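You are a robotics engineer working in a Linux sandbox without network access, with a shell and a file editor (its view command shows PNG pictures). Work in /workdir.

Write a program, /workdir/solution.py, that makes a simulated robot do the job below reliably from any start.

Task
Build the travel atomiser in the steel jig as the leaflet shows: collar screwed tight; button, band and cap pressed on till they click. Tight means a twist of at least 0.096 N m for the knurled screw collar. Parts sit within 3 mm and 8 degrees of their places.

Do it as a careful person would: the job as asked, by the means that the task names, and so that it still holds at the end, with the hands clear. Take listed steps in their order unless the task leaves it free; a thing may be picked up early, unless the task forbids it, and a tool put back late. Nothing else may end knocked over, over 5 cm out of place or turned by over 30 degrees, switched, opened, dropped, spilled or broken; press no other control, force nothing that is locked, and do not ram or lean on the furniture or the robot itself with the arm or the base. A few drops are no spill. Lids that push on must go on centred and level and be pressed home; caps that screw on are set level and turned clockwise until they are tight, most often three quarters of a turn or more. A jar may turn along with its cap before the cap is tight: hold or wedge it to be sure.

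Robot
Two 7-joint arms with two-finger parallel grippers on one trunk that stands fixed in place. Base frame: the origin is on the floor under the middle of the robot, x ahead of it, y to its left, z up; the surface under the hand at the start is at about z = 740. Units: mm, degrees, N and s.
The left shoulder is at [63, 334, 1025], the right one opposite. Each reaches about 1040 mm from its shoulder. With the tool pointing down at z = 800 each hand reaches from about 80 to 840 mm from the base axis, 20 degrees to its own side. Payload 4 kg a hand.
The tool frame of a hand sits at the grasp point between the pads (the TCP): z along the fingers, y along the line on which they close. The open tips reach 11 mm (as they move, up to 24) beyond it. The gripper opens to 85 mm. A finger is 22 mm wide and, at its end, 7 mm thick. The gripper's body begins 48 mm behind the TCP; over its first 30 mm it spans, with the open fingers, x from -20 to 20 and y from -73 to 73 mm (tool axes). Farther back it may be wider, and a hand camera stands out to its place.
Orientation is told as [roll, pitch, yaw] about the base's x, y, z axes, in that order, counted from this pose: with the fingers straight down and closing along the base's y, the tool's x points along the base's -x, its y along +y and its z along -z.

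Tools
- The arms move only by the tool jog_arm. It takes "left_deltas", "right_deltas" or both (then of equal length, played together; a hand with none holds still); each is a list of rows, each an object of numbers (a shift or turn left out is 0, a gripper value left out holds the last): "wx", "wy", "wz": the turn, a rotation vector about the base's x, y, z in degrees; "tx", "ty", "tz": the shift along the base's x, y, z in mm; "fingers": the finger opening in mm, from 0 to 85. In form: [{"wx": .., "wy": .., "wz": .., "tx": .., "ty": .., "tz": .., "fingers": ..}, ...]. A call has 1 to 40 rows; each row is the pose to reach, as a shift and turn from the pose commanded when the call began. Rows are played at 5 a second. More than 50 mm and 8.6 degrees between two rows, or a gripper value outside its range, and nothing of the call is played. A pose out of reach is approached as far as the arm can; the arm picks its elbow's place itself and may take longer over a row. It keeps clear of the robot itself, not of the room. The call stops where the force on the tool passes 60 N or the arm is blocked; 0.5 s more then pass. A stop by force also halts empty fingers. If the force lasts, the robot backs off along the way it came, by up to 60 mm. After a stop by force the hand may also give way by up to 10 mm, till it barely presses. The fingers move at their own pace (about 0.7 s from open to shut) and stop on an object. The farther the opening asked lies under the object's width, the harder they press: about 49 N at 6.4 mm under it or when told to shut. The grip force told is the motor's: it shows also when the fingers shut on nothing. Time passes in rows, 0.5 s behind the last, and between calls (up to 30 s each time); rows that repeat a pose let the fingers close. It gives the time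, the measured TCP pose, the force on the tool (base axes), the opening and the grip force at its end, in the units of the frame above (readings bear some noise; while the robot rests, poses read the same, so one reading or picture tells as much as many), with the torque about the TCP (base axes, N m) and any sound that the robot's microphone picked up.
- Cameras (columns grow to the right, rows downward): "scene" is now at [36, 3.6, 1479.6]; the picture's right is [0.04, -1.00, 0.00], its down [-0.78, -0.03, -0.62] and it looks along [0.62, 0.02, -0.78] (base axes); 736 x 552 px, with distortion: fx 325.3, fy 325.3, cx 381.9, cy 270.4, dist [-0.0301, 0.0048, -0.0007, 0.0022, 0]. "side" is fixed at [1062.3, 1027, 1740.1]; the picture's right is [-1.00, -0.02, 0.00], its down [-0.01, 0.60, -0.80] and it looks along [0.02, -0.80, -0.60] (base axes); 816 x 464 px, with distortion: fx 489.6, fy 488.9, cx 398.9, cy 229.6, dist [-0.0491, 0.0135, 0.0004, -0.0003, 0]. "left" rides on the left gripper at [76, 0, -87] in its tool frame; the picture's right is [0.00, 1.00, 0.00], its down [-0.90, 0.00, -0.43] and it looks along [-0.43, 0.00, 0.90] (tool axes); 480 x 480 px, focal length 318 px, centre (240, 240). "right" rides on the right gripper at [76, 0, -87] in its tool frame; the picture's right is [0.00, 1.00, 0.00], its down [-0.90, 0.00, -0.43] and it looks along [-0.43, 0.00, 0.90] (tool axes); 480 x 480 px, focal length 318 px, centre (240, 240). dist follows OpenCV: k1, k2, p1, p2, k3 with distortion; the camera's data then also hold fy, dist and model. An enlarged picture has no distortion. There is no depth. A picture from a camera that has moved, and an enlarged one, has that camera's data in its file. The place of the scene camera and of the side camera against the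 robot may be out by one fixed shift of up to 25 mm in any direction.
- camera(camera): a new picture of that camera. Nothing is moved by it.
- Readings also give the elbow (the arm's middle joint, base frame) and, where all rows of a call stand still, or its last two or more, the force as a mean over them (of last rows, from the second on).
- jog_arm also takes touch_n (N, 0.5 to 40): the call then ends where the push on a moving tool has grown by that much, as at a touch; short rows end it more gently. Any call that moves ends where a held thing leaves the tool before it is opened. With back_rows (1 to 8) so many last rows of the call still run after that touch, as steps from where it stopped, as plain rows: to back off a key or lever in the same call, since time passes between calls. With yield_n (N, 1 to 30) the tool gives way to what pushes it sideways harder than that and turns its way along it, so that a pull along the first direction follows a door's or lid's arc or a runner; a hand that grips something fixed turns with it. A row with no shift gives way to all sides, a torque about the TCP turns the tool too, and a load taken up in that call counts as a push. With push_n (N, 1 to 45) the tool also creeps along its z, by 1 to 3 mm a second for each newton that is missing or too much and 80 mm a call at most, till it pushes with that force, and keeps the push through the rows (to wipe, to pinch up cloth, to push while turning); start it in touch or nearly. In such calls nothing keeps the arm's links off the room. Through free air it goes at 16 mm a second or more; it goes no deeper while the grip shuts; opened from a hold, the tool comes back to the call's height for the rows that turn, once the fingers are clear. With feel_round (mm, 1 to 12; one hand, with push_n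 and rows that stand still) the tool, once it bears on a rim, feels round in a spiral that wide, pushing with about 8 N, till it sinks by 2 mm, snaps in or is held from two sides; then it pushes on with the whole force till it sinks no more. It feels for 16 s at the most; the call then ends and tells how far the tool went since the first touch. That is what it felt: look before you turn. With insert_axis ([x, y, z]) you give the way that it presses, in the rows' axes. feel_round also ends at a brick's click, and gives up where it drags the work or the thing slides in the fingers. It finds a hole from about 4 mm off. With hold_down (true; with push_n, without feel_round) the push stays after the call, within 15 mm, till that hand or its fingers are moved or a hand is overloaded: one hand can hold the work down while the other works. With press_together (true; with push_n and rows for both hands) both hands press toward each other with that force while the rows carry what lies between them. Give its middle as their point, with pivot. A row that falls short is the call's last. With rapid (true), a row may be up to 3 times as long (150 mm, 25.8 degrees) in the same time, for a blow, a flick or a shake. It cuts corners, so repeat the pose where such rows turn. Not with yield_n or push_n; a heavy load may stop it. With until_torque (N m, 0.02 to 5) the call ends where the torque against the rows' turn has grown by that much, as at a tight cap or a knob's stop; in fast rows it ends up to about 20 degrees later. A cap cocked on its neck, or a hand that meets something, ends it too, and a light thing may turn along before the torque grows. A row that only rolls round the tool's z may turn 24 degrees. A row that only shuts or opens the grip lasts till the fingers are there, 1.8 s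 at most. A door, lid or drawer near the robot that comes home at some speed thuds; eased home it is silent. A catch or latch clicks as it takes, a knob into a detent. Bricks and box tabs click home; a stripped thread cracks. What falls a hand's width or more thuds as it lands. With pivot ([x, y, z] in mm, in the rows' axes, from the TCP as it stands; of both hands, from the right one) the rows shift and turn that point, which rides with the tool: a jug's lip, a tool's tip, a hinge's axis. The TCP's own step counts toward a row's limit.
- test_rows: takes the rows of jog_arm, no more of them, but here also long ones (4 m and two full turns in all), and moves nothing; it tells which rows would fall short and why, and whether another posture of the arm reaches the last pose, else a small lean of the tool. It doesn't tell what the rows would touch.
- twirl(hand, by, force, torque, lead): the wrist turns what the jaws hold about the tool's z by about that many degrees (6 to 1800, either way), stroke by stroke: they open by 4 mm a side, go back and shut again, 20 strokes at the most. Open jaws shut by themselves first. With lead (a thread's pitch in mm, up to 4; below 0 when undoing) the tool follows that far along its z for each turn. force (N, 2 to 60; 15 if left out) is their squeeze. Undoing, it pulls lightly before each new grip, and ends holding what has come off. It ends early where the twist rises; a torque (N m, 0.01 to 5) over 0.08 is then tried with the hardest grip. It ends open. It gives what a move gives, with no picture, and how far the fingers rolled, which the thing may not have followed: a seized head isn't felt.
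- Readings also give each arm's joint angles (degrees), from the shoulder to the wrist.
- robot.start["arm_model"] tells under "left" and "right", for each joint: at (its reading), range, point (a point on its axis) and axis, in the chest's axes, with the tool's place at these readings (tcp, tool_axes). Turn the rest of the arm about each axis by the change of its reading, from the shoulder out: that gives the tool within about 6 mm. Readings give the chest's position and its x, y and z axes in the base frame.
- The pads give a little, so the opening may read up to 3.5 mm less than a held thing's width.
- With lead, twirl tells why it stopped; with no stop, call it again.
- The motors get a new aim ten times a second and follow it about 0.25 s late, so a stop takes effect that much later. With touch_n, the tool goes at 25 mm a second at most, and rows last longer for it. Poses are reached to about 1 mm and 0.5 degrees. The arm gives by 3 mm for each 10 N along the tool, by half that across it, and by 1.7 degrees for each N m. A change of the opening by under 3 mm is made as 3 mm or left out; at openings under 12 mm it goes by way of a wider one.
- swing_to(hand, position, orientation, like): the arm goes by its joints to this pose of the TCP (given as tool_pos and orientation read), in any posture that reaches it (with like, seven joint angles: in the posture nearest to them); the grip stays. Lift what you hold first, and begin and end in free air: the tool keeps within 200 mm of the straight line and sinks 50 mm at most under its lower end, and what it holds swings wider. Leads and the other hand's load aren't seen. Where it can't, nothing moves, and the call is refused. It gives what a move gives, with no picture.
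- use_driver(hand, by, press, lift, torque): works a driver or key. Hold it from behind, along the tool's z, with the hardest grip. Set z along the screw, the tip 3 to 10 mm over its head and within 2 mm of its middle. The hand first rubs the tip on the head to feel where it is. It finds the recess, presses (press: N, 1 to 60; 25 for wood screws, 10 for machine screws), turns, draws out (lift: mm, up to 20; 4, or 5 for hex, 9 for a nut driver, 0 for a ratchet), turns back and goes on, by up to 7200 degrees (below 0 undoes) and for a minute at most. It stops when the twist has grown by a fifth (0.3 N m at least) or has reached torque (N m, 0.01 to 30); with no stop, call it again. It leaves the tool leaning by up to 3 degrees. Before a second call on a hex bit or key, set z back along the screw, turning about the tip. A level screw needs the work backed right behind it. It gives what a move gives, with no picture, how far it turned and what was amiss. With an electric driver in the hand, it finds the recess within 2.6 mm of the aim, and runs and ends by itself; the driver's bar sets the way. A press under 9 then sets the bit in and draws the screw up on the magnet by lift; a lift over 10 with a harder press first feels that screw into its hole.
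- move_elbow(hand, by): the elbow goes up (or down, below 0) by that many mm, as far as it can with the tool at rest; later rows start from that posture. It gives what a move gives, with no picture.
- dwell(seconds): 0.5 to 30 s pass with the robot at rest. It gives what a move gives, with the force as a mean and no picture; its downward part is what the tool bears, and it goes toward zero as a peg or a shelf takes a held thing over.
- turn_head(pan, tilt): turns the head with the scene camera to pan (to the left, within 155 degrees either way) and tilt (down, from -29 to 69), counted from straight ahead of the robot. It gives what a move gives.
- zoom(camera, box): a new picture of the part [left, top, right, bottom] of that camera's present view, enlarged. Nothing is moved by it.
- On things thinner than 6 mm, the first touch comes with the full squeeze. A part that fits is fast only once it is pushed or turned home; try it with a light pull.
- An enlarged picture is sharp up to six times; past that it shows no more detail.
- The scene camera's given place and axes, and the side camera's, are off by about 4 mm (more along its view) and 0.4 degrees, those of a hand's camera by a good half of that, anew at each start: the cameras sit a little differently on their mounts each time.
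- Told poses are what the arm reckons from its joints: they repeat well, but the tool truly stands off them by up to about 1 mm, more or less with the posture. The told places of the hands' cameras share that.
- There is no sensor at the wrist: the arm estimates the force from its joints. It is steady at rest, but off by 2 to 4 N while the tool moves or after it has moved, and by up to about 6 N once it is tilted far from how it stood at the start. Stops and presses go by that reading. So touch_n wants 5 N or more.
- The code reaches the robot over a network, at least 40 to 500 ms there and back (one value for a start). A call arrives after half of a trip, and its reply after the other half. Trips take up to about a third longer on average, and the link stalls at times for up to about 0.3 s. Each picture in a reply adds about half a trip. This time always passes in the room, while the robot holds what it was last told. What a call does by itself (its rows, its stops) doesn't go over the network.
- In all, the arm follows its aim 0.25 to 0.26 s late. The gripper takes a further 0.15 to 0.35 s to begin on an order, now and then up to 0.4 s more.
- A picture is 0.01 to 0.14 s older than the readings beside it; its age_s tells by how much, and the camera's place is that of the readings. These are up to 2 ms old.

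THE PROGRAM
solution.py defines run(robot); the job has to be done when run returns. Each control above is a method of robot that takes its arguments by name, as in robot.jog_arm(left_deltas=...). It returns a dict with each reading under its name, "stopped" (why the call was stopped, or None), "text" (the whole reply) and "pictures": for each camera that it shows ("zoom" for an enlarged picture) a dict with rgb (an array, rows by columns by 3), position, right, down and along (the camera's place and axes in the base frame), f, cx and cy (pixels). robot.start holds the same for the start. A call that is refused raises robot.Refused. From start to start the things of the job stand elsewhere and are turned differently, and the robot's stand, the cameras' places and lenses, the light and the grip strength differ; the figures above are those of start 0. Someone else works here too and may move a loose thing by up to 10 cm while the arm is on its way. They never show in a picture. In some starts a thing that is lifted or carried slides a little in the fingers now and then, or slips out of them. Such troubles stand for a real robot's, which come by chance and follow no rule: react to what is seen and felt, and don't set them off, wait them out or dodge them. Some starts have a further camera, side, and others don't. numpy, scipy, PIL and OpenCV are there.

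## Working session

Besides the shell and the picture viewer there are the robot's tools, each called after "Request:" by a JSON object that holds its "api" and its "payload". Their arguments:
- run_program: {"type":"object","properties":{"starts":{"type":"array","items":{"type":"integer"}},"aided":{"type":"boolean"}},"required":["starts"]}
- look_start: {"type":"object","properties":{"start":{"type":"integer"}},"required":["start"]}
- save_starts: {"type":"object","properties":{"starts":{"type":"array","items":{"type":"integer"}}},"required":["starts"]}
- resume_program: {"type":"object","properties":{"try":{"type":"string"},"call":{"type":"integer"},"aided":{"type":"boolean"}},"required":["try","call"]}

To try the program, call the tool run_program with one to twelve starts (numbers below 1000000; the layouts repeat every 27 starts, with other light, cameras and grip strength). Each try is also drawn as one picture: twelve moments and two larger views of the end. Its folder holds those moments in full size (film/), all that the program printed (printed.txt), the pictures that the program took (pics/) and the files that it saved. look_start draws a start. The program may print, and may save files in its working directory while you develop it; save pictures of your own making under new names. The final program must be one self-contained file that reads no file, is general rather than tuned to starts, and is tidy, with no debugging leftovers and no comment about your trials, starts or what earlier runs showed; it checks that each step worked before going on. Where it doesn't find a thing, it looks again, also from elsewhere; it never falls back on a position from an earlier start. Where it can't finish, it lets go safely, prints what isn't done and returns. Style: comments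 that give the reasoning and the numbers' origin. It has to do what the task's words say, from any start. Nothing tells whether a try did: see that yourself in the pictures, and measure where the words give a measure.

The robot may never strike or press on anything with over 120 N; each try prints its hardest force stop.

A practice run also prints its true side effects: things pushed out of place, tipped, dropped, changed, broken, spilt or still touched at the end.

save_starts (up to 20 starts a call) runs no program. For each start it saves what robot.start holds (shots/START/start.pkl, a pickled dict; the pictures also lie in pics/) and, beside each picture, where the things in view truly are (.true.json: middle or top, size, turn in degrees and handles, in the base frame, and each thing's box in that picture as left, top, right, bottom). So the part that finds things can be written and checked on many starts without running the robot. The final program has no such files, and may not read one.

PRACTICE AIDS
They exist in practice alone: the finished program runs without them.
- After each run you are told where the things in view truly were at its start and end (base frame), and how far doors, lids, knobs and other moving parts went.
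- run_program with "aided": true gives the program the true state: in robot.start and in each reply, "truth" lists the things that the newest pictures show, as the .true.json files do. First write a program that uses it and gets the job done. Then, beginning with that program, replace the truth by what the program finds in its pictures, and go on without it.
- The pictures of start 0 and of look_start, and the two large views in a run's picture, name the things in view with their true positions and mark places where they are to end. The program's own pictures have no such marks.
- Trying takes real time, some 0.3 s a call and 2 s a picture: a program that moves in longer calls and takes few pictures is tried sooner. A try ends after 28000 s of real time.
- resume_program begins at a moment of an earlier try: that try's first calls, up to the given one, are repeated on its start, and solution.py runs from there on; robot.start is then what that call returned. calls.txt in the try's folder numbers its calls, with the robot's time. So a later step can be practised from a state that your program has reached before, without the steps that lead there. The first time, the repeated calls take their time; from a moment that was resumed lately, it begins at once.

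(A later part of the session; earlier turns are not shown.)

```bash
cd /workdir && cat src/b_things.py src/c_views.py src/d_arm.py dev/build.py
```

```text
# ---------------------------------------------------------------------------------------------
# The things of the job. Their sizes were measured in enlarged hand-camera pictures.
# ---------------------------------------------------------------------------------------------

def square(*profile, glass=False):
    return Piece(True, profile, glass)


def round_(*profile, glass=False):
    return Piece(False, profile, glass)


class Part:
    """One part: its shape, where the pads may take it, and how it goes into the atomiser.

    holds:  (half width, from height, to height) of each wall that the pads may take
    seat:   height of its foot over the jig's foot once it is home
    """

    def __init__(self, name, pieces, holds, seat, either_way_up=False):
        self.name, self.holds, self.seat, self.either_way_up = name, holds, seat, either_way_up
        size = max(np.ptp(piece.profile[:, 1]) + 2 * piece.profile[:, 0].max() for piece in pieces)
        self.solid = Solid(pieces, step=np.clip(size / 30, 1.0, 2.5))
        self.sketch = Solid(pieces, step=np.clip(size / 14, 2.5, 5.0), least_gap=2.2)   # for searching


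def tube(outer, inner, height, chamfer):
    return square((outer, 0), (outer, height), (inner, height - chamfer), (inner + chamfer, height))


CASE = Part("case", [square((0, 0), (17.2, 0), (17.2, 20), (14.75, 20, 0.5), (14.75, 61.7), (13.4, 61.7),
                            (12.2, 60.4), (12.2, 4, 0), (0, 4))],
            holds=[(14.75, 22, 61.7)], seat=8.0)
VIAL = Part("vial", [square((0, 0), (11.6, 0), (11.6, 69.6), (0, 69.6), glass=True),
                     round_((8, 69.6, 0.5), (8, 79.6), (5.8, 79.6, 0.5), (5.8, 69.6, 0), glass=True),
                     square((0, 4), (9, 4), (9, 58), (0, 58))],     # the scent in it
            holds=[(11.6, 0, 69.6)], seat=12.0)
SEAL = Part("neck seal", [round_((8, 5), (8, 10), (4.25, 10), (2.7, 8.5), (2.7, 0, 0.5), (5.3, 0), (5.3, 5, 0.5))],
            holds=[(8.0, 5, 10)], seat=86.6)
PUMP = Part("pump", [round_((0, 0), (2, 0), (2, 58, 0.5), (8, 58), (8, 61), (6, 61, 0.5), (6, 72), (5, 73),
                            (2.25, 73, 0.5), (2.25, 78.6), (0, 78.6))],
            holds=[(6.0, 61, 72), (8.0, 58, 61)], seat=38.6)
COLLAR = Part("collar", [round_((11.6, 0), (11.6, 18), (6.9, 18), (6.9, 15.5, 0.3), (8.8, 15.5, 0), (8.8, 0))],
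              holds=[(11.6, 0, 18)], seat=84.1)
BUTTON = Part("button", [round_((7, 0), (7, 13), (6, 14), (0, 14), (0, 6), (2.8, 6, 0), (2.8, 0))],
              holds=[(7.0, 0, 13)], seat=111.6)
SLEEVE = Part("sleeve", [square((18.15, 0), (18.15, 32.5), (16.5, 32.5), (15.3, 31.3), (15.3, 1.2), (16.5, 0))],
              holds=[(18.15, 0, 32.5)], seat=28.0, either_way_up=True)
BAND = Part("band", [square((18.5, 0), (18.5, 9.2), (16.5, 9.2), (15.3, 8), (15.3, 1.2), (16.5, 0))],
            holds=[(18.5, 0, 9.2)], seat=60.5, either_way_up=True)
CAP = Part("cap", [square((17.2, 0), (17.2, 62.6), (0, 62.6), (0, 59.6), (12.4, 59.6, 0), (12.4, 1.6), (14, 0))],
           holds=[(17.2, 0, 62.6)], seat=69.7)
PARTS = [CASE, VIAL, SEAL, PUMP, COLLAR, BUTTON, SLEEVE, BAND, CAP]     # in the leaflet's order

JIG_PIECES = [square((0, 0), (45, 0, 0.3), (45, 24), (19.9, 24), (17.9, 21.9), (17.9, 8, 0.3), (0, 8))]
JIG = Solid(JIG_PIECES, step=3.0)
JIG_SKETCH = Solid(JIG_PIECES, step=6.0, least_gap=3.0)

# The board's frame lies in the middle of its top, with y along it and x from the leaflet toward
# the jig. The jig and the wooden posts that hold the seal and the pump are fixed to it.
BOARD_HALF, BOARD_THICK = np.array([110.0, 220.0]), 12.0
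BOARD = Wires(outline([(*(BOARD_HALF * s), 0) for s in ((1, 1), (-1, 1), (-1, -1), (1, -1))]), step=8.0)
JIG_ON_BOARD = shift((30, 0, 0))
POSTS = {SEAL: (Solid([round_((12.2, 0), (12.2, 12), (6, 12, 0), (6, 0, 0))], step=2.0), shift((60, -100, 0)), 7.0),
         PUMP: (Solid([round_((10, 0), (10, 62), (3, 62, 0), (3, 0, 0))], step=2.5), shift((-45, 170, 0)), 4.0)}

# The leaflet is an A3 sheet on a stand, leaning back. Its frame lies on the table under the
# middle of its lower edge, with x out of its face and y along that edge.
LEAFLET_HALF, LEAFLET_HIGH, LEAFLET_DEEP, LEAFLET_LEAN = 210.0, 265.0, 193.0, 28.0


# ---------------------------------------------------------------------------------------------
# Pictures
# ---------------------------------------------------------------------------------------------

# The hand camera in the tool frame, as told: its axes are the picture's right, down and along.
HAND_CAMERA = frame(np.array([[0, 1, 0], [-0.9029, 0, -0.4299], [-0.4299, 0, 0.9029]]).T, (76, 0, -87))
HAND_F, HAND_SIZE = 318.2, 480


class View:
    """A picture with its camera. `mount` is the camera's true pose in its told frame."""

    def __init__(self, picture, mount=np.eye(4)):
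        axes = np.stack([picture["right"], picture["down"], picture["along"]], 1)
        self.told = frame(Rotation.from_matrix(axes).as_matrix(), picture["position"])
        self.tool = self.told @ inv(HAND_CAMERA)
        self.set_mount(mount)
        self.f, self.rgb = picture["f"], np.ascontiguousarray(picture["rgb"])
        self.centre = np.array([picture["cx"], picture["cy"]]) - 0.5    # pixel middles are whole numbers
        if "dist" in picture:
            lens = np.array([[self.f, 0, self.centre[0]], [0, self.f, self.centre[1]], [0, 0, 1]])
            self.rgb = cv2.undistort(self.rgb, lens, np.asarray(picture["dist"], float))
        self.size = np.array(self.rgb.shape[1::-1])
        self.smooth = cv2.GaussianBlur(self.rgb.astype(np.float32), (0, 0), 0.7)

    def set_mount(self, mount):
        self.pose = self.told @ mount
        self.eye = self.pose[:3, 3]

    def local(self, points):
        return (points - self.eye) @ self.pose[:3, :3]

    def pixel(self, points):
        q = self.local(points)
        return self.centre + self.f * q[..., :2] / np.maximum(q[..., 2:], 1.0)

    def inside(self, pixels, margin=3):
        return ((pixels >= margin) & (pixels <= self.size - 1 - margin)).all(-1)

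    def sample(self, image, pixels):
        """An image of this view's size, read at a two-dimensional array of pixel positions."""
        return cv2.remap(image, pixels.astype(np.float32), None, cv2.INTER_LINEAR, borderMode=cv2.BORDER_REPLICATE)


def board_by_colour(view, table_z):
    """The board's middle, roughly: the patch of its size that is redder than all four sides."""
    cell = 4.0
    xs, ys = np.arange(300, 1050, cell), np.arange(-700, 700, cell)
    pixels = view.pixel(grid(xs, ys, [table_z + BOARD_THICK]).reshape(len(xs), len(ys), 3))
    rgb = view.sample(view.smooth, pixels) + 5
    # Wood has a red share 0.08 over its green; the table, the leaflet and the arms have about none.
    red = np.clip((rgb[..., 0] - rgb[..., 1]) / rgb.sum(-1), 0.0, 0.09) * view.inside(pixels)
    deep, long = np.round(2 * BOARD_HALF / cell).astype(int)
    sides = [np.roll(ndimage.uniform_filter(red, (8, long)), s * (deep // 2 + 6), 0) for s in (-1, 1)]
    sides += [np.roll(ndimage.uniform_filter(red, (deep, 8)), s * (long // 2 + 6), 1) for s in (-1, 1)]
    score = ndimage.uniform_filter(red, (deep, long)) - np.max(sides, 0)
    i, j = np.unravel_index(score.argmax(), score.shape)
    return np.array([xs[i], ys[j], table_z + BOARD_THICK]), score[i, j]


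# ---------------------------------------------------------------------------------------------
# The hand and the arm
# ---------------------------------------------------------------------------------------------

DOWN = np.diag([-1.0, 1.0, -1.0])       # the tool's axes at orientation [0, 0, 0]
PAD_HALF, PAD_LONG, PAD_THICK = 11.0, 37.5, 7.0
WIDE_OPEN = 85.0


def tip(opening):
    """How far the finger tips reach beyond the TCP: 11 mm when open, 24 mm when shut.

    Each pad rides on a link of 57.5 mm that stands straight at an opening of 11 mm.
    """
    return np.sqrt(57.5 ** 2 - (opening / 2 - 5.5) ** 2) - 33.0


def hand_balls(opening):
    """The hand as balls (x, y, z, radius) in the tool frame, the pads' first.

    The sizes come from pictures of the hand. From the knuckles back the balls are a few mm
    too large, as those parts swing wider when the tool is a little off.
    """
    y, t = opening / 2, tip(opening)
    pad = [(x, y + 3.5, t - back, 3.5) for x in (-7.5, 0, 7.5) for back in (3.5, 10, 18, 26, 34)]
    pad += [(x, y + out, t, 0) for x in (-PAD_HALF, PAD_HALF) for out in (0, PAD_THICK)]
    links = [(0, y + 7, t - back, 7) for back in (13, 22, 32)]
    links += [(x, y + 9, t - 45, 8) for x in (-9, 9)]
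    for s in (0, 0.35, 0.7, 1):
        links += [(x, (1 - s) * (y + 24) + s * 63, (1 - s) * (t - 52) - s * 80, 12) for x in (-6, 6)]
    links += [(x, 0.6 * (y + 9) + 5, 0.6 * (t - 45) - 32, 9) for x in (-13, 13)]
    body = [(x, side, -58, 12) for x in (-9, 9) for side in (-24, -8, 8, 24)]
    body += [(0, side, -88, 25) for side in (-22, 22)]
    body += [(0, 0, -back, 44) for back in (130, 165, 200, 240)] + [(0, 0, -WRIST, 58)]
    body += [(-43, 0, -92, 22), (-43, 0, -112, 22), (82, 0, -97, 28), (55, 0, -110, 14)]     # fittings, camera
    body += [(58, side, -150, 31) for side in (-26, 26)]
    mirror = [1, -1, 1, 1]
    return np.vstack([pad, np.multiply(pad, mirror), links, np.multiply(links, mirror), body])


PAD_BALLS = 38

# From robot.start["arm_model"]: shoulder to elbow, elbow to wrist, wrist to TCP.
UPPER_ARM, FOREARM, WRIST = 420.8, 314.4, 309.5
REACH = 729.0       # of the wrist; at the full 735 mm the elbow is straight and the arm loses control


class Arm:
    """One arm: its readings, a model of its posture, and moves to poses in the base frame."""

    def __init__(self, robot, side):
        self.robot, self.side = robot, side
        self.sign = 1 if side == "left" else -1
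        first_joints = np.array(robot.start["arm_model"][side]["point"][:2])
        self.shoulder = np.add(robot.start["chest position"], [*first_joints[0, :2], first_joints[1, 2]])
        self.mount = np.eye(4)      # the hand camera's true pose in its told frame
        self.opening = WIDE_OPEN    # as last asked for
        self.read(robot.start)
        self.aim = self.pose        # rows count from the pose last asked for, not from the one read

    def read(self, reply):
        def value(name):
            return np.array(reply[f"{self.side}_{name}"], float)

        axes = Rotation.from_euler("xyz", value("orientation"), degrees=True).as_matrix() @ DOWN
        self.pose = frame(axes, value("tool_pos"))
        self.force, self.torque = value("contact_force"), value("torque")
        self.width, self.joints, self.elbow = float(value("grip_width")), value("joint angles"), value("elbow")
        self.stopped, self.text = reply["stopped"], reply["text"]

    def posture(self, poses):
        """For tool poses: the wrist's distance from the shoulder, the forearm's direction, and
        the wrist's bend (joint 6) and roll (joint 7), with the elbow up and a little outward."""
        along = poses[..., :3, 2]
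        arm = poses[..., :3, 3] - WRIST * along - self.shoulder
        reach = norm(arm, axis=-1)
        way = arm / reach[..., None]
        d = np.clip(reach, 150, UPPER_ARM + FOREARM - 0.1)[..., None]
        ahead = (d ** 2 + UPPER_ARM ** 2 - FOREARM ** 2) / (2 * d)
        out = unit(np.cross(Z, way))
        up = unit(np.cross(way, out) + 0.3 * self.sign * out)
        forearm = unit((d - ahead) * way - np.sqrt(UPPER_ARM ** 2 - ahead ** 2) * up)
        roll = np.degrees(np.arctan2(-(forearm * poses[..., :3, 1]).sum(-1), (forearm * poses[..., :3, 0]).sum(-1)))
        return reach, forearm, angle(forearm, along), roll

    def strain(self, poses):
        """0 for easy poses, rising toward the joints' ends (117 and 175 degrees), else infinite."""
        reach, _, bend, roll = self.posture(poses)
        cost = (np.maximum(reach - 690, 0) / 30) ** 2 + (np.maximum(bend - 95, 0) / 15) ** 2
        cost += (np.maximum(abs(roll) - 120, 0) / 35) ** 2 + (np.maximum(35 - bend, 0) / 15) ** 2
        return np.where((reach < REACH) & (reach > 330) & (bend < 112) & (bend > 12) & (abs(roll) < 163), cost, np.inf)

    def rows(self, poses, start, fingers=None):
        rows = []
        for T in poses:
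            step = np.r_[T[:3, 3] - start[:3, 3], turn_between(start, T)]
            rows.append(dict(zip(("tx", "ty", "tz", "wx", "wy", "wz"), map(float, step))))
            if fingers is not None:
                rows[-1]["fingers"] = float(fingers)
        return rows

    def can_follow(self, poses):
        """Asks the robot whether its joints allow this path."""
        picked = np.unique(np.linspace(0, len(poses) - 1, 30).round().astype(int))
        rows = self.rows([poses[i] for i in picked], self.aim)
        return "fall short" not in self.robot.test_rows(**{self.side + "_deltas": rows})["text"]

    def play(self, poses, fingers=None, **guard):
        """Plays one pose to a row. Returns whether the last one was reached without a stop."""
        if fingers is not None:
            self.opening = fingers
        for first in range(0, len(poses), 40):
            chunk = poses[first:first + 40]
            reply = self.robot.jog_arm(**{self.side + "_deltas": self.rows(chunk, self.aim, fingers)}, **guard)
            self.read(reply)
            if self.stopped or "out of reach" in self.text:
                self.aim = self.pose
                return False
            self.aim = chunk[-1]
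        return True

    def line(self, goal, speed=200.0, start=None):
        """Rows from the present aim straight to the goal. Rows last 0.2 s and may turn 8.6 degrees."""
        start = self.aim if start is None else start
        way, twist = goal[:3, 3] - start[:3, 3], turn_between(start, goal)
        n = int(max(1, np.ceil(norm(way) / (0.2 * speed)), np.ceil(norm(twist) / 8)))
        return [frame(turn(twist * s) @ start[:3, :3], start[:3, 3] + way * s) for s in np.arange(1, n + 1) / n]

    def move(self, goal, speed=200.0, fingers=None, **guard):
        return self.play(self.line(goal, speed), fingers, **guard)

    def move_exactly(self, goal, speed=200.0, fingers=None):
        """The arm leaves out a last step under 1 mm or 0.5 degrees, so this ends with a larger
        one, from above, and a row at rest for the arm to catch up."""
        before = frame(turn(1.2 * goal[:3, 2]) @ goal[:3, :3], goal[:3, 3] + 3 * Z)
        return self.play(self.line(before, speed) + [goal, goal], fingers)

    def set_fingers(self, opening):
        self.play([self.aim] * 3, opening)
import sys,glob
src=''.join(open(f).read() for f in sorted(glob.glob('/workdir/src/*.py')))
open('/workdir/dev/sol.py','w').write(src)
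for f in sys.argv[1:]: src+='\n\n'+open(f).read()
open('/workdir/solution.py','w').write(src)
```

```bash
cd /workdir && cat dev/g0.py dev/explib.py dev/mont.py dev/rect.py dev/fitpads.py dev/fitparts.py; head -50 truth.txt
```

```text
# first geometry core, for measuring dimensions
import json,cv2,numpy as np
from scipy.spatial.transform import Rotation as Rot
from scipy.optimize import least_squares
from rect import load
def rv(w): return Rot.from_rotvec(w).as_matrix()
def Rz(a): return Rot.from_euler('z',a,degrees=True).as_matrix()
def pose(R=np.eye(3),p=(0,0,0)):
    T=np.eye(4);T[:3,:3]=R;T[:3,3]=p;return T
def ap(T,P): return P@T[:3,:3].T+T[:3,3]
inv=np.linalg.inv
class View:
    def __init__(s,j):
        R=np.stack([j['right'],j['down'],j['along']],1); U,_,V=np.linalg.svd(R)
        s.T0=pose(U@V,j['position']); s.T=s.T0; s.f=j['f']; s.c=np.array([j['cx'],j['cy']])-.5; s.rgb=j['rgb']
        s.img=cv2.GaussianBlur(s.rgb.astype(np.float32),(0,0),0.7)
    def proj(s,P,T=None):
        q=ap(inv(s.T if T is None else T),P); return s.c+s.f*q[...,:2]/q[...,2:]
def inside(pieces,P):
    out=np.zeros(P.shape[:-1],bool)
    for kind,prof,*opt in pieces:
        if opt and opt[0]=='glass': continue
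        r=np.abs(P[...,:2]).max(-1) if kind=='sq' else np.hypot(P[...,0],P[...,1])
        im=np.zeros((1100,600),np.uint8); pr=np.array(prof,float); pr[pr[:,0]==0,0]=-1
        cv2.fillPoly(im,[np.round((pr+[0,5])*10).astype(np.int32)],1); im=cv2.erode(im,np.ones((3,3)))
        i=np.clip(np.round((P[...,2]+5)*10).astype(int),0,1099); j=np.clip(np.round(r*10).astype(int),0,599)
        out|=im[i,j]>0
    return out
def edges(pieces,cam,n=14):
    P=[];D=[];L=[]
    t=(np.arange(n)+.5)/n
    for pi,(kind,prof,*opt) in enumerate(pieces):
        prof=np.array(prof,float)
        for i,(r,z) in enumerate(prof):
            r2,z2=prof[(i+1)%len(prof)]
            if kind=='sq':
                for k in range(4):
                    R=Rz(90*k)
                    if r>0:
                        P.append(np.c_[np.full(n,r),(2*t-1)*r*.9,np.full(n,z)]@R.T); D.append(np.tile(R[:,1],(n,1)));L+=[(pi,i,0)]*n
                    if r>0 and r2>0 and abs(z2-z)>2.6:
                        rr=r+(r2-r)*(.05+.9*t); P.append(np.c_[rr,rr,z+(z2-z)*(.05+.9*t)]@R.T); D.append(np.tile(R@[r2-r,r2-r,z2-z],(n,1)));L+=[(pi,i,1)]*n
            else:
                if r>0:
                    a=np.arange(3*n)*2*np.pi/(3*n); P.append(np.c_[r*np.cos(a),r*np.sin(a),a*0+z]); D.append(np.c_[-np.sin(a),np.cos(a),a*0]);L+=[(pi,i,0)]*(3*n)
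                if r>0 and abs(r-r2)<1e-6 and z2>z:
                    d=np.hypot(*cam[:2]); 
                    for sg in (1,-1):
                        a=np.arctan2(cam[1],cam[0])+sg*np.arccos(min(r/d,1))
                        P.append(np.c_[t*0+r*np.cos(a),t*0+r*np.sin(a),z+(z2-z)*(.05+.9*t)]); D.append(np.tile([0,0,1.],(n,1)));L+=[(pi,i,1)]*n
    P=np.vstack(P);D=np.vstack(D); return P,D/np.linalg.norm(D,axis=1)[:,None],np.array(L)
def visible(pieces,P,cam):
    d=cam-P; d/=np.linalg.norm(d,axis=1)[:,None]
    s=np.r_[.3,.6,np.arange(1,110,1.)]
    return ~inside(pieces,P[:,None]+s[None,:,None]*d[:,None]).any(1)
def match(v,uv,nrm,L,sig):
    s=np.arange(-L,L+.1,.5); tn=np.c_[-nrm[:,1],nrm[:,0]]; acc=0
    for o in (-3,-1.5,0,1.5,3):
        q=(uv[:,None]+s[None,:,None]*nrm[:,None]+o*tn[:,None]).astype(np.float32)
        acc=acc+cv2.remap(v.img,q[...,0],q[...,1],cv2.INTER_CUBIC,borderMode=cv2.BORDER_REPLICATE)/5
    g=np.linalg.norm(acc[:,2:]-acc[:,:-2],axis=2); s=s[1:-1]
    pk=(g[:,1:-1]>g[:,:-2])&(g[:,1:-1]>=g[:,2:])
    st=g[:,1:-1]**2/(g[:,1:-1]**2+4**2)
    sc=pk*st*np.exp(-.5*(s[1:-1]/sig)**2); k=sc.argmax(1); i=np.arange(len(uv))
    a,b,c=g[i,k],g[i,k+1],g[i,k+2]
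    off=s[k+1]+.5*.5*(a-c)/np.minimum(a-2*b+c,-1e-6)
    ok=(uv>3).all(1)&(uv<v.rgb.shape[0]-4).all(1)&pk[i,k]
    return np.where(ok,off,0),st[i,k]*ok
def corr(v,pieces,T,Tc,sig,n=14):
    cam=ap(inv(T),Tc[:3,3]); P,D,Lb=edges(pieces,cam,n); vis=visible(pieces,P,cam)
    uv=v.proj(ap(T,P[vis]),Tc); t=v.proj(ap(T,P[vis]+.1*D[vis]),Tc)-uv; t/=np.linalg.norm(t,axis=1)[:,None]+1e-9
    nrm=np.c_[t[:,1],-t[:,0]]; off,w=match(v,uv,nrm,max(3,3*sig),sig)
    return vis,uv+off[:,None]*nrm,nrm,w,off,Lb[vis]
def solve(x0,model,views,sigs=(8,5,3,2,1.2,1.2),prior=None,n=14):
    """model(x,i)->(pieces,T,Tcam)"""
    x=np.array(x0,float)
    for sig in sigs:
        C=[corr(v,*model(x,i),sig,n) for i,v in enumerate(views)]
        def res(x):
            out=[]
            for i,(v,(vis,q,nrm,w,off,_)) in enumerate(zip(views,C)):
                pc,T,Tc=model(x,i); P=edges(pc,ap(inv(T),Tc[:3,3]),n)[0]
                if len(P)!=len(vis): out.append(w*0); continue
                out.append(((v.proj(ap(T,P[vis]),Tc)-q)*nrm).sum(1)*np.sqrt(w))
            if prior: out.append(prior(x))
            return np.concatenate(out)
        r=least_squares(res,x,loss='cauchy',f_scale=sig*.5,max_nfev=6,diff_step=None,x_scale='jac'); x=r.x
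    return x,C
def draw(v,pieces,T,Tc=None,sc=1,dense=False):
    Tc=v.T if Tc is None else Tc
    cam=ap(inv(T),Tc[:3,3]); P,D,_=edges(pieces,cam,14); vis=visible(pieces,P,cam)
    im=cv2.resize(v.rgb[:,:,::-1],None,fx=sc,fy=sc,interpolation=cv2.INTER_CUBIC)
    for u in (v.proj(ap(T,P[vis]),Tc)+.5)*sc-.5: cv2.circle(im,tuple(np.round(u*8).astype(int)),7,(255,255,0),-1,cv2.LINE_AA,3)
    return im
def solve(x0,model,views,sigs=(8,5,3,2,1.2,1.2),prior=None,n=14,dep=None):
    x=np.array(x0,float)
    for sig in sigs:
        C=[corr(v,*model(x,i),sig,n) for i,v in enumerate(views)]
        def res(x,i):
            v=views[i];vis,q,nrm,w,off,_=C[i]
            pc,T,Tc=model(x,i); P=edges(pc,ap(inv(T),Tc[:3,3]),n)[0]
            if len(P)!=len(vis): return w*0
            return ((v.proj(ap(T,P[vis]),Tc)-q)*nrm).sum(1)
        rs=[];Js=[]
        for i in range(len(views)):
            r=res(x,i);J=np.zeros((len(r),len(x)))
            for k in (dep(i) if dep else range(len(x))):
                d=x.copy();d[k]+=1e-3;J[:,k]=(res(d,i)-r)/1e-3
            rs.append(r);Js.append(J)
        r=np.concatenate(rs);J=np.vstack(Js);w=np.concatenate([c[3] for c in C])
        H0=np.eye(len(x))*1e-3;g0=0
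        if prior:
            p=prior(x);Jp=np.stack([(prior(x+np.eye(len(x))[k]*1e-3)-p)/1e-3 for k in range(len(x))],1);H0=H0+Jp.T@Jp;g0=Jp.T@p
        dx=np.zeros(len(x))
        for it in range(5):
            W=w/(1+((r+J@dx)/(.5*sig))**2)
            dx=-np.linalg.solve(H0+J.T@(J*W[:,None]),g0+J.T@(W*r))
        x=x+dx
    return x,C
import numpy as np, cv2, pickle, time
from scipy.spatial.transform import Rotation as Rot
R0 = np.diag([-1.,1,-1])
def rpy(r=0,p=0,y=0): return Rot.from_euler('xyz',[r,p,y],degrees=True).as_matrix()@R0
def Rz(a): return Rot.from_euler('z',a,degrees=True).as_matrix()
def Ry(a): return Rot.from_euler('y',a,degrees=True).as_matrix()
class Bot:
    def __init__(s, robot):
        s.r=robot; s.last=robot.start; s.truth={}
        s.note(robot.start)
    def note(s,r):
        if 'left_tool_pos' in r: s.last=r
        for t in r.get('truth',[]): s.truth[t['name']]=t
        return r
    def T(s,key):
        return [t for n,t in s.truth.items() if n.endswith(key)][0]
    def pose(s,h):
        return np.array(s.last[h+'_tool_pos'],float), rpy(*s.last[h+'_orientation'])
    def jog(s,h,rows,**k):
        return s.note(s.r.jog_arm(**{h+'_deltas':rows},**k))
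    def rows(s,h,p,R=None,f=None,step=40,ang=8):
        p0,Rc=s.pose(h)
        d=np.array(p,float)-p0
        w=np.zeros(3) if R is None else np.degrees(Rot.from_matrix(R@Rc.T).as_rotvec())
        n=int(max(1,np.ceil(np.linalg.norm(d)/step),np.ceil(np.linalg.norm(w)/ang)))
        rows=[]
        for i in range(1,n+1):
            a=i/n
            row=dict(zip(('tx','ty','tz','wx','wy','wz'),map(float,np.r_[d*a,w*a])))
            if f is not None: row['fingers']=f
            rows.append(row)
        return rows
    def go(s,h,p,R=None,f=None,step=40,ang=8,fix=0,**k):
        r=s.jog(h,s.rows(h,p,R,f,step,ang),**k)
        if r['stopped']: print('STOP',r['stopped'])
        for i in range(fix):
            r=s.jog(h,s.rows(h,p,R,f))
        return r
    def brief(s,h,tag=''):
        r=s.last
        known=('t:','left_','right_','chest','head','left joints','right joints')
        extra=[l for l in r['text'].split('\n') if not l.startswith(known)]
        print(tag,'t',r['t'],'p',r[h+'_tool_pos'],'o',r[h+'_orientation'],'F',r[h+'_contact_force'],'T',r[h+'_torque'],'w',r[h+'_grip_width'],'gf',r[h+'_gripper_force'],r['stopped'] or '',extra or '')
    def zoom_at(s,cam,P,half_mm):
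        p,R=s.pose(cam)
        c=p+R@np.array([76,0,-87.]); al=R@np.array([-.429,0,.9033]); dn=R@np.array([-.9033,0,-.429]); ri=R[:,1]
        d=np.array(P)-c; z=d@al
        u=240+318.2*(d@ri)/z; v=240+318.2*(d@dn)/z; hw=max(40,318.2*half_mm/z)
        hw=min(hw,240);u=np.clip(u,hw,480-hw);v=np.clip(v,hw,480-hw)
        return s.note(s.r.zoom(camera=cam,box=[float(u-hw),float(v-hw),float(u+hw),float(v+hw)]))
import sys,cv2,numpy as np,glob
def mont(files,out,cols=3,size=None,label=True):
    ims=[]
    for f in files:
        im=cv2.imread(f) if isinstance(f,str) else f.copy()
        if size: im=cv2.resize(im,(size,size*im.shape[0]//im.shape[1]),interpolation=cv2.INTER_AREA)
        if label and isinstance(f,str): cv2.putText(im,f.split('/')[-1][:-4],(3,14),0,0.5,(255,0,255),1)
        ims.append(im)
    H=max(i.shape[0] for i in ims);W=max(i.shape[1] for i in ims)
    ims=[cv2.copyMakeBorder(i,0,H-i.shape[0],0,W-i.shape[1],0) for i in ims]
    while len(ims)%cols: ims.append(ims[0]*0)
    cv2.imwrite(out,np.vstack([np.hstack(ims[i:i+cols]) for i in range(0,len(ims),cols)]))
if __name__=='__main__':
    mont(sys.argv[4:],sys.argv[1],int(sys.argv[2]),int(sys.argv[3]) or None)
import json,cv2,numpy as np
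def load(f):
    j=json.load(open(f[:-4]+'.json')); j={k:(np.array(v) if isinstance(v,list) else v) for k,v in j.items()}
    j['rgb']=cv2.imread(f)[:,:,::-1].copy(); return j
def proj(j,P):
    d=P-j['position']; z=d@j['along']
    return np.stack([j['cx']-.5+j['f']*(d@j['right'])/z, j['cy']-.5+j['f']*(d@j['down'])/z],-1)
def rect(j,O,U,V,ur,vr,s=12,grid=5):
    u=np.arange(ur[0],ur[1],1/s); v=np.arange(vr[1],vr[0],-1/s)
    P=O+u[None,:,None]*np.array(U)+v[:,None,None]*np.array(V)
    uv=proj(j,P).astype(np.float32)
    im=cv2.remap(j['rgb'],uv[...,0],uv[...,1],cv2.INTER_CUBIC)[:,:,::-1].copy()
    for a in range(int(np.ceil(ur[0])),int(ur[1])+1):
        x=int((a-ur[0])*s); cv2.line(im,(x,0),(x,10 if a%grid==0 else 4),(255,255,0),1)
        if a%grid==0: cv2.putText(im,str(a),(x-8,22),0,.4,(255,255,0),1)
    for a in range(int(np.ceil(vr[0])),int(vr[1])+1):
        y=int((vr[1]-a)*s); cv2.line(im,(0,y),(10 if a%grid==0 else 4,y),(255,255,0),1)
        if a%grid==0: cv2.putText(im,str(a),(12,y+4),0,.4,(255,255,0),1)
    return im
from g0 import *
import glob,pickle,sys
from mont import mont
np.set_printoptions(precision=2,suppress=True,linewidth=150)
M=pickle.load(open('mount8.pkl','rb'))
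a=np.radians(25.5); s_,c_=np.sin(a),np.cos(a)
NOM=pose(np.array([[0,1,0],[-c_,0,-s_],[-s_,0,c_]]).T,[75.8,0.2,-86.8])
def pads(w,dy=0,t=7,tip=0,L=37.5,hx=11,x0=0,y0=0):
    tip=tip+11+np.sqrt(57.5**2-(w/2-5.5)**2)-44; y=w/2+dy
    S=[]
    for s in (1,-1):
        S+=[((hx,s*y,tip-4),(hx,s*y,tip-L+2)),((hx,s*(y+t),tip-4),(hx,s*(y+t),tip-L+2)),((-hx,s*y,tip-4),(-hx,s*y,tip-L+2)),((-hx+4,s*y,tip),(hx-4,s*y,tip)),((hx-.6,s*(y+1),tip-.9),(hx-.6,s*(y+t-1),tip-.9)),((hx,s*(y+1),tip-L),(hx,s*(y+t-1),tip-L))]
    S=np.array(S)+[x0,y0,0]; u=np.linspace(0,1,10)[None,:,None]
    return (S[:,:1]*(1-u)+S[:,1:]*u).reshape(-1,3),np.repeat(S[:,1]-S[:,0],10,0)
P='../runs/006_start8/pics/'; ims=[]
for h,fs in (('left',['030_left','033_zoom','037_zoom','040_zoom']),('right',['075_right','078_zoom','082_zoom','085_zoom'])):
  for f,w in zip(fs,(85.3,60.3,40.5,20.4)):
    v=View(load(P+f+'.png')); v.T=NOM@M[h]; v.img=np.sqrt(v.img*255)
    x0=np.array([0,7,0,37.5,11,0,0.]);x=x0.copy()
    for sig in (5,4,3,2,1.5,1,1):
        Pt,D=pads(w,*x); uv=v.proj(Pt); t=v.proj(Pt+.01*D)-uv; t/=np.linalg.norm(t,axis=1)[:,None]; n=np.c_[t[:,1],-t[:,0]]
        off,wt=match(v,uv,n,3*sig,sig); q=uv+off[:,None]*n
        x=least_squares(lambda x:np.r_[((v.proj(pads(w,*x)[0])-q)*n).sum(1)*wt,(x-x0)*[.3,.3,.3,.3,20,.3,.3]],x,loss='cauchy',f_scale=sig/2).x
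    print(h,w,x,np.median(off.reshape(-1,10),1))
    if w in(85.3,40.5):
        im=(255*(v.rgb[:,:,::-1]/255.)**.6).astype(np.uint8); sc=4 if w>80 else 2.4; im=cv2.resize(im,None,fx=sc,fy=sc,interpolation=cv2.INTER_CUBIC)
        U=(v.proj(pads(w,*x)[0])+.5)*sc-.5
        for u in U: cv2.circle(im,tuple(np.round(u*8).astype(int)),9,(255,255,0),-1,cv2.LINE_AA,3)
        c=U[:60].mean(0).astype(int); ims.append(im[c[1]-200:c[1]+250,c[0]-170:c[0]+170])
mont(ims,'../tmp/a.png',4)
from g0 import *
import glob,pickle,sys
from mont import mont
np.set_printoptions(precision=2,suppress=True,linewidth=150)
F=sorted(glob.glob('../runs/005_start8/pics/*zoom.png')); M=pickle.load(open('mount8.pkl','rb'))
Ry=lambda a:Rot.from_euler('y',a,degrees=True).as_matrix()
def case(a=17,h=19,b=14.5,H=62,i=12.3,c=1.5,cz=1.5): return [('sq',[(0,0),(a,0),(a,h),(b,h),(b,H),(i+c,H),(i,H-cz),(i,3),(0,3)])]
def seal(a=7.5,h=5,i=2.5,c=1.7,cz=1.7,p=11.5,ph=13): return [('rd',[(i,0),(a,0),(a,h),(i+c,h),(i,h-cz)]),('rd',[(5,-ph),(p,-ph),(p,0),(5,0)])]
def vial(a=11.5,h=69,n=7.5,H=80,i=5.2,l=8.3,l0=6,l1=58): return [('sq',[(0,0),(a,0),(a,h),(0,h)],'glass'),('rd',[(i,h),(n,h),(n,H),(i,H)],'glass'),('sq',[(0,l0),(l,l0),(l,l1),(0,l1)])]
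def sleeve(a=18,H=33,i=15,c=1.5,cz=1.5): return [('sq',[(i+c,0),(a,0),(a,H),(i+c,H),(i,H-cz),(i,cz)])]
def band(a=18.5,H=9,i=15,c=1.7,cz=1.7): return [('sq',[(i+c,0),(a,0),(a,H),(i+c,H),(i,H-cz),(i,cz)])]
def button(a=7,H=14,c=.8): return [('rd',[(0,0),(a,0),(a,H-c),(a-c,H),(0,H)])]
def collar(a=11,H=18,i=6.4,t=2): return [('rd',[(8,0),(a,0),(a,H),(i,H),(i,H-t),(8,H-t)])]
def pump(f=8,fh=2,b=6,bh=14,c=1,s=2.1,H=21,p=9.5,ph=62): return [('rd',[(0,0),(f,0),(f,fh),(b,fh),(b,bh-c),(b-c,bh),(s,bh),(s,H),(0,H)]),('rd',[(0,-ph),(p,-ph),(p,0),(0,0)])]
def cap(a=17,H=63,i=13.5,c=1.5,cz=1.5): return [('sq',[(i+c,0),(a,0),(a,H),(0,H),(0,H-3),(i,H-3),(i,cz)])]
D={'seal':(seal,3,'left',pose(p=[585,110,765])),'case':(case,6,'left',pose(Rz(113),[689,126,752])),'vial':(vial,9,'left',pose(Rz(31),[728,67,752])),
'sleeve':(sleeve,12,'left',pose(p=[742,183,752])),'band':(band,15,'right',pose(Rz(40),[614,-77,752])),'button':(button,18,'right',pose(p=[624,-178,752])),
'collar':(collar,21,'right',pose(p=[633,-248,740])),'pump':(pump,24,'right',pose(p=[690,-160,814])),'cap':(cap,27,'right',pose(Rz(-12)@Ry(102),[786,-148,763])@pose(p=[0,0,-31.5]))}
ims=[]
for name in sys.argv[1:]:
    fn,k,hand,T0=D[name]; V=[View(load(f)) for f in F[k:k+3]]; d0=np.array(fn.__defaults__,float); nd=len(d0)
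    T0=pose(p=[-.6,1,0] if hand=='left' else [.2,1.8,0])@T0
    def m(x,i): return fn(*x[15:]),pose(p=x[:3]+x[6+3*i:9+3*i])@T0@pose(rv(x[3:6]*.03)),V[i].T0@M[hand]
    x=np.r_[np.zeros(15),d0]
    tw=1 if name=='cap' else 100
    x,C=solve(x,m,V,sigs=(15,10,10,6,6),prior=lambda x:np.r_[x[6:15]*10,x[3:5]*tw,x[2]*20,(x[15:]-d0)*60])
    x,C=solve(x,m,V,sigs=(6,4,4,3,2,2,1.5,1.2,1),prior=lambda x:np.r_[x[6:15]*4,x[3:5]*tw,x[2]*5,(x[15:]-d0)*.5])
    print(name,x[:6],dict(zip(fn.__code__.co_varnames,x[15:].round(2).tolist())),x[6:15])
    ims+=[draw(V[i],*m(x,i)) for i in (0,1)]
mont(ims,'../tmp/a.png',4,400)
--- 0 [509.0, 346.8, 1028.0] [448.8, -100.2, 1092.8] [0.0, 0.0, 0.0] [0.0, 0.0, 0.0] ['scene', 'right', 'left', 'side']
   atomiser leaflet             [387.0, 105.0, 873.0] [420.0, 193.0, 265.0] 92.0 0 [740.0, 1005.0] 
   atomiser parts board         [655.0, 90.0, 777.0] [440.0, 220.0, 74.0] 90.0 0 [740.0, 814.0] 
   atomiser pump                [610.0, 260.0, 795.0] [16.0, 16.0, 79.0] 90.0 0 [756.0, 835.0] 
   copper trim band             [604.0, -226.0, 744.0] [37.0, 37.0, 9.0] -87.0 0 [740.0, 749.0] 
   knurled screw collar         [683.0, 331.0, 749.0] [22.0, 23.0, 18.0] -153.0 0 [740.0, 758.0] 
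   leather case sleeve          [522.0, 126.0, 763.0] [36.0, 36.0, 33.0] -138.0 28 [740.0, 786.0] 
   neck seal                    [715.0, -10.0, 764.0] [15.0, 15.0, 10.0] 90.0 0 [759.0, 769.0] 
   spray button                 [627.0, 326.0, 747.0] [14.0, 14.0, 14.0] 152.0 0 [740.0, 754.0] 
   square atomiser case         [573.0, -62.0, 783.0] [34.0, 34.0, 62.0] 63.0 0 [752.0, 814.0] 
   square refill vial           [569.0, 190.0, 792.0] [23.0, 23.0, 80.0] -162.0 0 [752.0, 832.0] 
   steel atomiser jig           [685.0, 90.0, 764.0] [90.0, 90.0, 24.0] 90.0 0 [752.0, 776.0] 
   tall atomiser cap            [569.0, 269.0, 769.0] [34.0, 34.0, 63.0] 53.0 90 [752.0, 786.0] 
--- 1 [506.5, 195.6, 1027.3] [501.2, -210.0, 1013.7] [0.0, 0.0, 0.0] [0.0, 0.0, 0.0] ['scene', 'right', 'left', 'side']
   atomiser leaflet             [382.0, 32.0, 873.0] [420.0, 193.0, 265.0] 89.0 0 [740.0, 1005.0] 
   atomiser parts board         [655.0, -10.0, 777.0] [440.0, 220.0, 74.0] 90.0 0 [740.0, 814.0] 
   atomiser pump                [610.0, 160.0, 795.0] [16.0, 16.0, 79.0] 90.0 0 [756.0, 835.0] 
   copper trim band             [715.0, -180.0, 756.0] [37.0, 37.0, 9.0] 90.0 0 [752.0, 761.0] 
   knurled screw collar         [677.0, 246.0, 749.0] [22.0, 23.0, 18.0] 5.0 0 [740.0, 758.0] 
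   leather case sleeve          [522.0, -146.0, 763.0] [36.0, 36.0, 33.0] 141.0 16 [740.0, 785.0] 
   neck seal                    [715.0, -110.0, 764.0] [15.0, 15.0, 10.0] 90.0 0 [759.0, 769.0] 
   spray button                 [689.0, 197.0, 759.0] [14.0, 14.0, 14.0] 108.0 0 [752.0, 766.0] 
   square atomiser case         [663.0, -111.0, 783.0] [34.0, 34.0, 62.0] 1.0 0 [752.0, 814.0] 
   square refill vial           [564.0, -46.0, 792.0] [23.0, 23.0, 80.0] -71.0 0 [752.0, 832.0] 
   steel atomiser jig           [685.0, -10.0, 764.0] [90.0, 90.0, 24.0] 90.0 0 [752.0, 776.0] 
   tall atomiser cap            [663.0, 75.0, 769.0] [34.0, 34.0, 63.0] -1.0 90 [752.0, 786.0] 
--- 2 [497.2, 219.8, 1041.1] [400.9, -225.0, 1103.9] [0.0, -0.1, 0.1] [0.1, -0.1, 0.0] ['scene', 'right', 'left', 'side']
   atomiser leaflet             [390.0, -10.0, 873.0] [420.0, 193.0, 265.0] 90.0 0 [740.0, 1005.0] 
   atomiser parts board         [655.0, -10.0, 777.0] [440.0, 220.0, 74.0] 90.0 0 [740.0, 814.0] 
   atomiser pump                [610.0, 160.0, 795.0] [16.0, 16.0, 79.0] 90.0 0 [756.0, 835.0] 
   copper trim band             [635.0, -273.0, 744.0] [37.0, 37.0, 9.0] -41.0 0 [740.0, 749.0] 
   knurled screw collar         [650.0, 235.0, 751.0] [22.0, 23.0, 18.0] -38.0 90 [740.0, 762.0] 
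   leather case sleeve          [521.0, -99.0, 762.0] [36.0, 36.0, 33.0] -115.0 24 [740.0, 784.0] 
   neck seal                    [715.0, -110.0, 764.0] [15.0, 15.0, 10.0] 90.0 0 [759.0, 769.0] 
   spray button                 [572.0, 223.0, 747.0] [14.0, 14.0, 14.0] -172.0 0 [740.0, 754.0] 
   square atomiser case         [578.0, -170.0, 783.0] [34.0, 34.0, 62.0] -3.0 0 [752.0, 814.0] 
   square refill vial           [552.0, 108.0, 792.0] [23.0, 23.0, 80.0] -120.0 0 [752.0, 832.0] 
   steel atomiser jig           [685.0, -10.0, 764.0] [90.0, 90.0, 24.0] 90.0 0 [752.0, 776.0] 
   tall atomiser cap            [628.0, 84.0, 769.0] [34.0, 34.0, 63.0] 2.0 90 [752.0, 786.0] 
--- 3 [536.6, 88.4, 1007.6] [474.6, -385.5, 1051.4] [0.1, -0.1, 0.2] [0.0, -0.1, 0.1] ['scene', 'right', 'left', 'side']
   atomiser leaflet             [386.0, -110.0, 873.0] [420.0, 193.0, 265.0] 91.0 0 [740.0, 1005.0] 
   atomiser parts board         [655.0, -110.0, 777.0] [440.0, 220.0, 74.0] 90.0 0 [740.0, 814.0] 
   atomiser pump                [610.0, 60.0, 795.0] [16.0, 16.0, 79.0] 90.0 0 [756.0, 835.0] 
   copper trim band             [619.0, -394.0, 744.0] [37.0, 37.0, 9.0] -152.0 0 [740.0, 749.0] 
   knurled screw collar         [573.0, 130.0, 749.0] [22.0, 23.0, 18.0] -12.0 0 [740.0, 758.0] 
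   leather case sleeve          [562.0, 32.0, 768.0] [36.0, 36.0, 33.0] 2.0 0 [752.0, 785.0] 
   neck seal                    [715.0, -210.0, 764.0] [15.0, 15.0, 10.0] 90.0 0 [759.0, 769.0] 
   spray button                 [676.0, -247.0, 759.0] [14.0, 14.0, 14.0] 92.0 0 [752.0, 766.0] 
   square atomiser case         [520.0, -237.0, 771.0] [34.0, 34.0, 62.0] -7.0 0 [740.0, 802.0] 
   square refill vial           [528.0, -306.0, 780.0] [23.0, 23.0, 80.0] -96.0 0 [740.0, 820.0] 
```

View /workdir/start0/pics/000_scene.png

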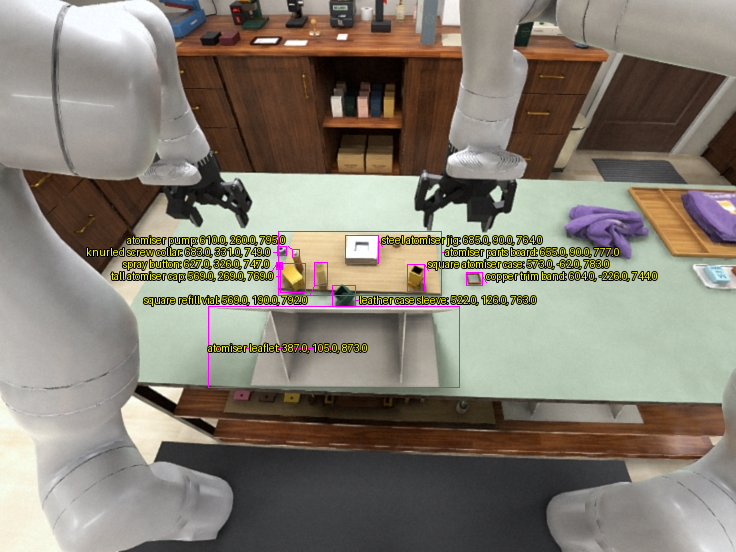

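View /workdir/start0/pics/000_side.png

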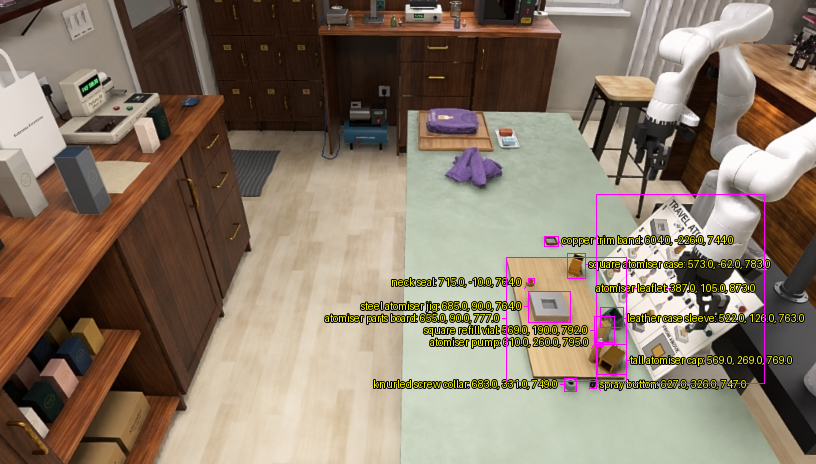

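```bash
cd /workdir && ls runs runs/005_start8/pics | head -100; F=($(ls runs/005_start8/pics/*zoom.png)); python dev/mont.py tmp/a.png 5 320 ${F[0]} ${F[4]} ${F[7]} ${F[10]} ${F[13]} ${F[16]} ${F[19]} ${F[22]} ${F[25]} ${F[28]}; sed -n '/^--- 8 /,/^--- 9 /p' truth.txt
```

```text
runs:
003_start8
004_start8
005_start8
006_start8
007_start8

runs/005_start8/pics:
000_left.json
000_left.png
000_right.json
000_right.png
000_scene.json
000_scene.png
000_side.json
000_side.png
002_zoom.json
002_zoom.png
005_zoom.json
005_zoom.png
007_zoom.json
007_zoom.png
009_zoom.json
009_zoom.png
012_zoom.json
012_zoom.png
015_zoom.json
015_zoom.png
017_zoom.json
017_zoom.png
019_zoom.json
019_zoom.png
022_zoom.json
022_zoom.png
024_zoom.json
024_zoom.png
026_zoom.json
026_zoom.png
029_zoom.json
029_zoom.png
031_zoom.json
031_zoom.png
034_zoom.json
034_zoom.png
036_zoom.json
036_zoom.png
041_zoom.json
041_zoom.png
044_zoom.json
044_zoom.png
046_zoom.json
046_zoom.png
049_zoom.json
049_zoom.png
051_zoom.json
051_zoom.png
054_zoom.json
054_zoom.png
056_zoom.json
056_zoom.png
058_zoom.json
058_zoom.png
061_zoom.json
061_zoom.png
064_zoom.json
064_zoom.png
066_zoom.json
066_zoom.png
069_zoom.json
069_zoom.png
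071_zoom.json
071_zoom.png
073_zoom.json
073_zoom.png
076_zoom.json
076_zoom.png
--- 8 [488.1, 237.3, 1058.2] [438.5, -137.6, 1099.2] [0.1, 0.0, 0.0] [0.1, -0.1, -0.1] ['scene', 'right', 'left', 'side']
   atomiser parts board         [645.0, 10.0, 777.0] [440.0, 220.0, 74.0] -90.0 0 [740.0, 814.0] 
   atomiser pump                [690.0, -160.0, 795.0] [16.0, 16.0, 79.0] -90.0 0 [756.0, 835.0] 
   copper trim band             [614.0, -77.0, 756.0] [37.0, 37.0, 9.0] 40.0 0 [752.0, 761.0] 
   knurled screw collar         [633.0, -248.0, 749.0] [22.0, 23.0, 18.0] -144.0 0 [740.0, 758.0] 
   leather case sleeve          [742.0, 183.0, 768.0] [36.0, 36.0, 33.0] -90.0 0 [752.0, 785.0] 
   neck seal                    [585.0, 110.0, 764.0] [15.0, 15.0, 10.0] -90.0 0 [759.0, 769.0] 
   spray button                 [624.0, -178.0, 759.0] [14.0, 14.0, 14.0] 15.0 0 [752.0, 766.0] 
   square atomiser case         [689.0, 126.0, 783.0] [34.0, 34.0, 62.0] 113.0 0 [752.0, 814.0] 
   square refill vial           [728.0, 67.0, 792.0] [23.0, 23.0, 80.0] 31.0 0 [752.0, 832.0] 
   steel atomiser jig           [615.0, 10.0, 764.0] [90.0, 90.0, 24.0] -90.0 0 [752.0, 776.0] 
   tall atomiser cap            [786.0, -148.0, 763.0] [34.0, 34.0, 63.0] -12.0 102 [740.0, 787.0] 
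--- 9 [288.5, 593.6, 1104.3] [432.1, -155.8, 1062.9] [0.0, 0.0, 0.0] [0.1, 0.0, 0.1] ['scene', 'right', 'left', 'side']
```

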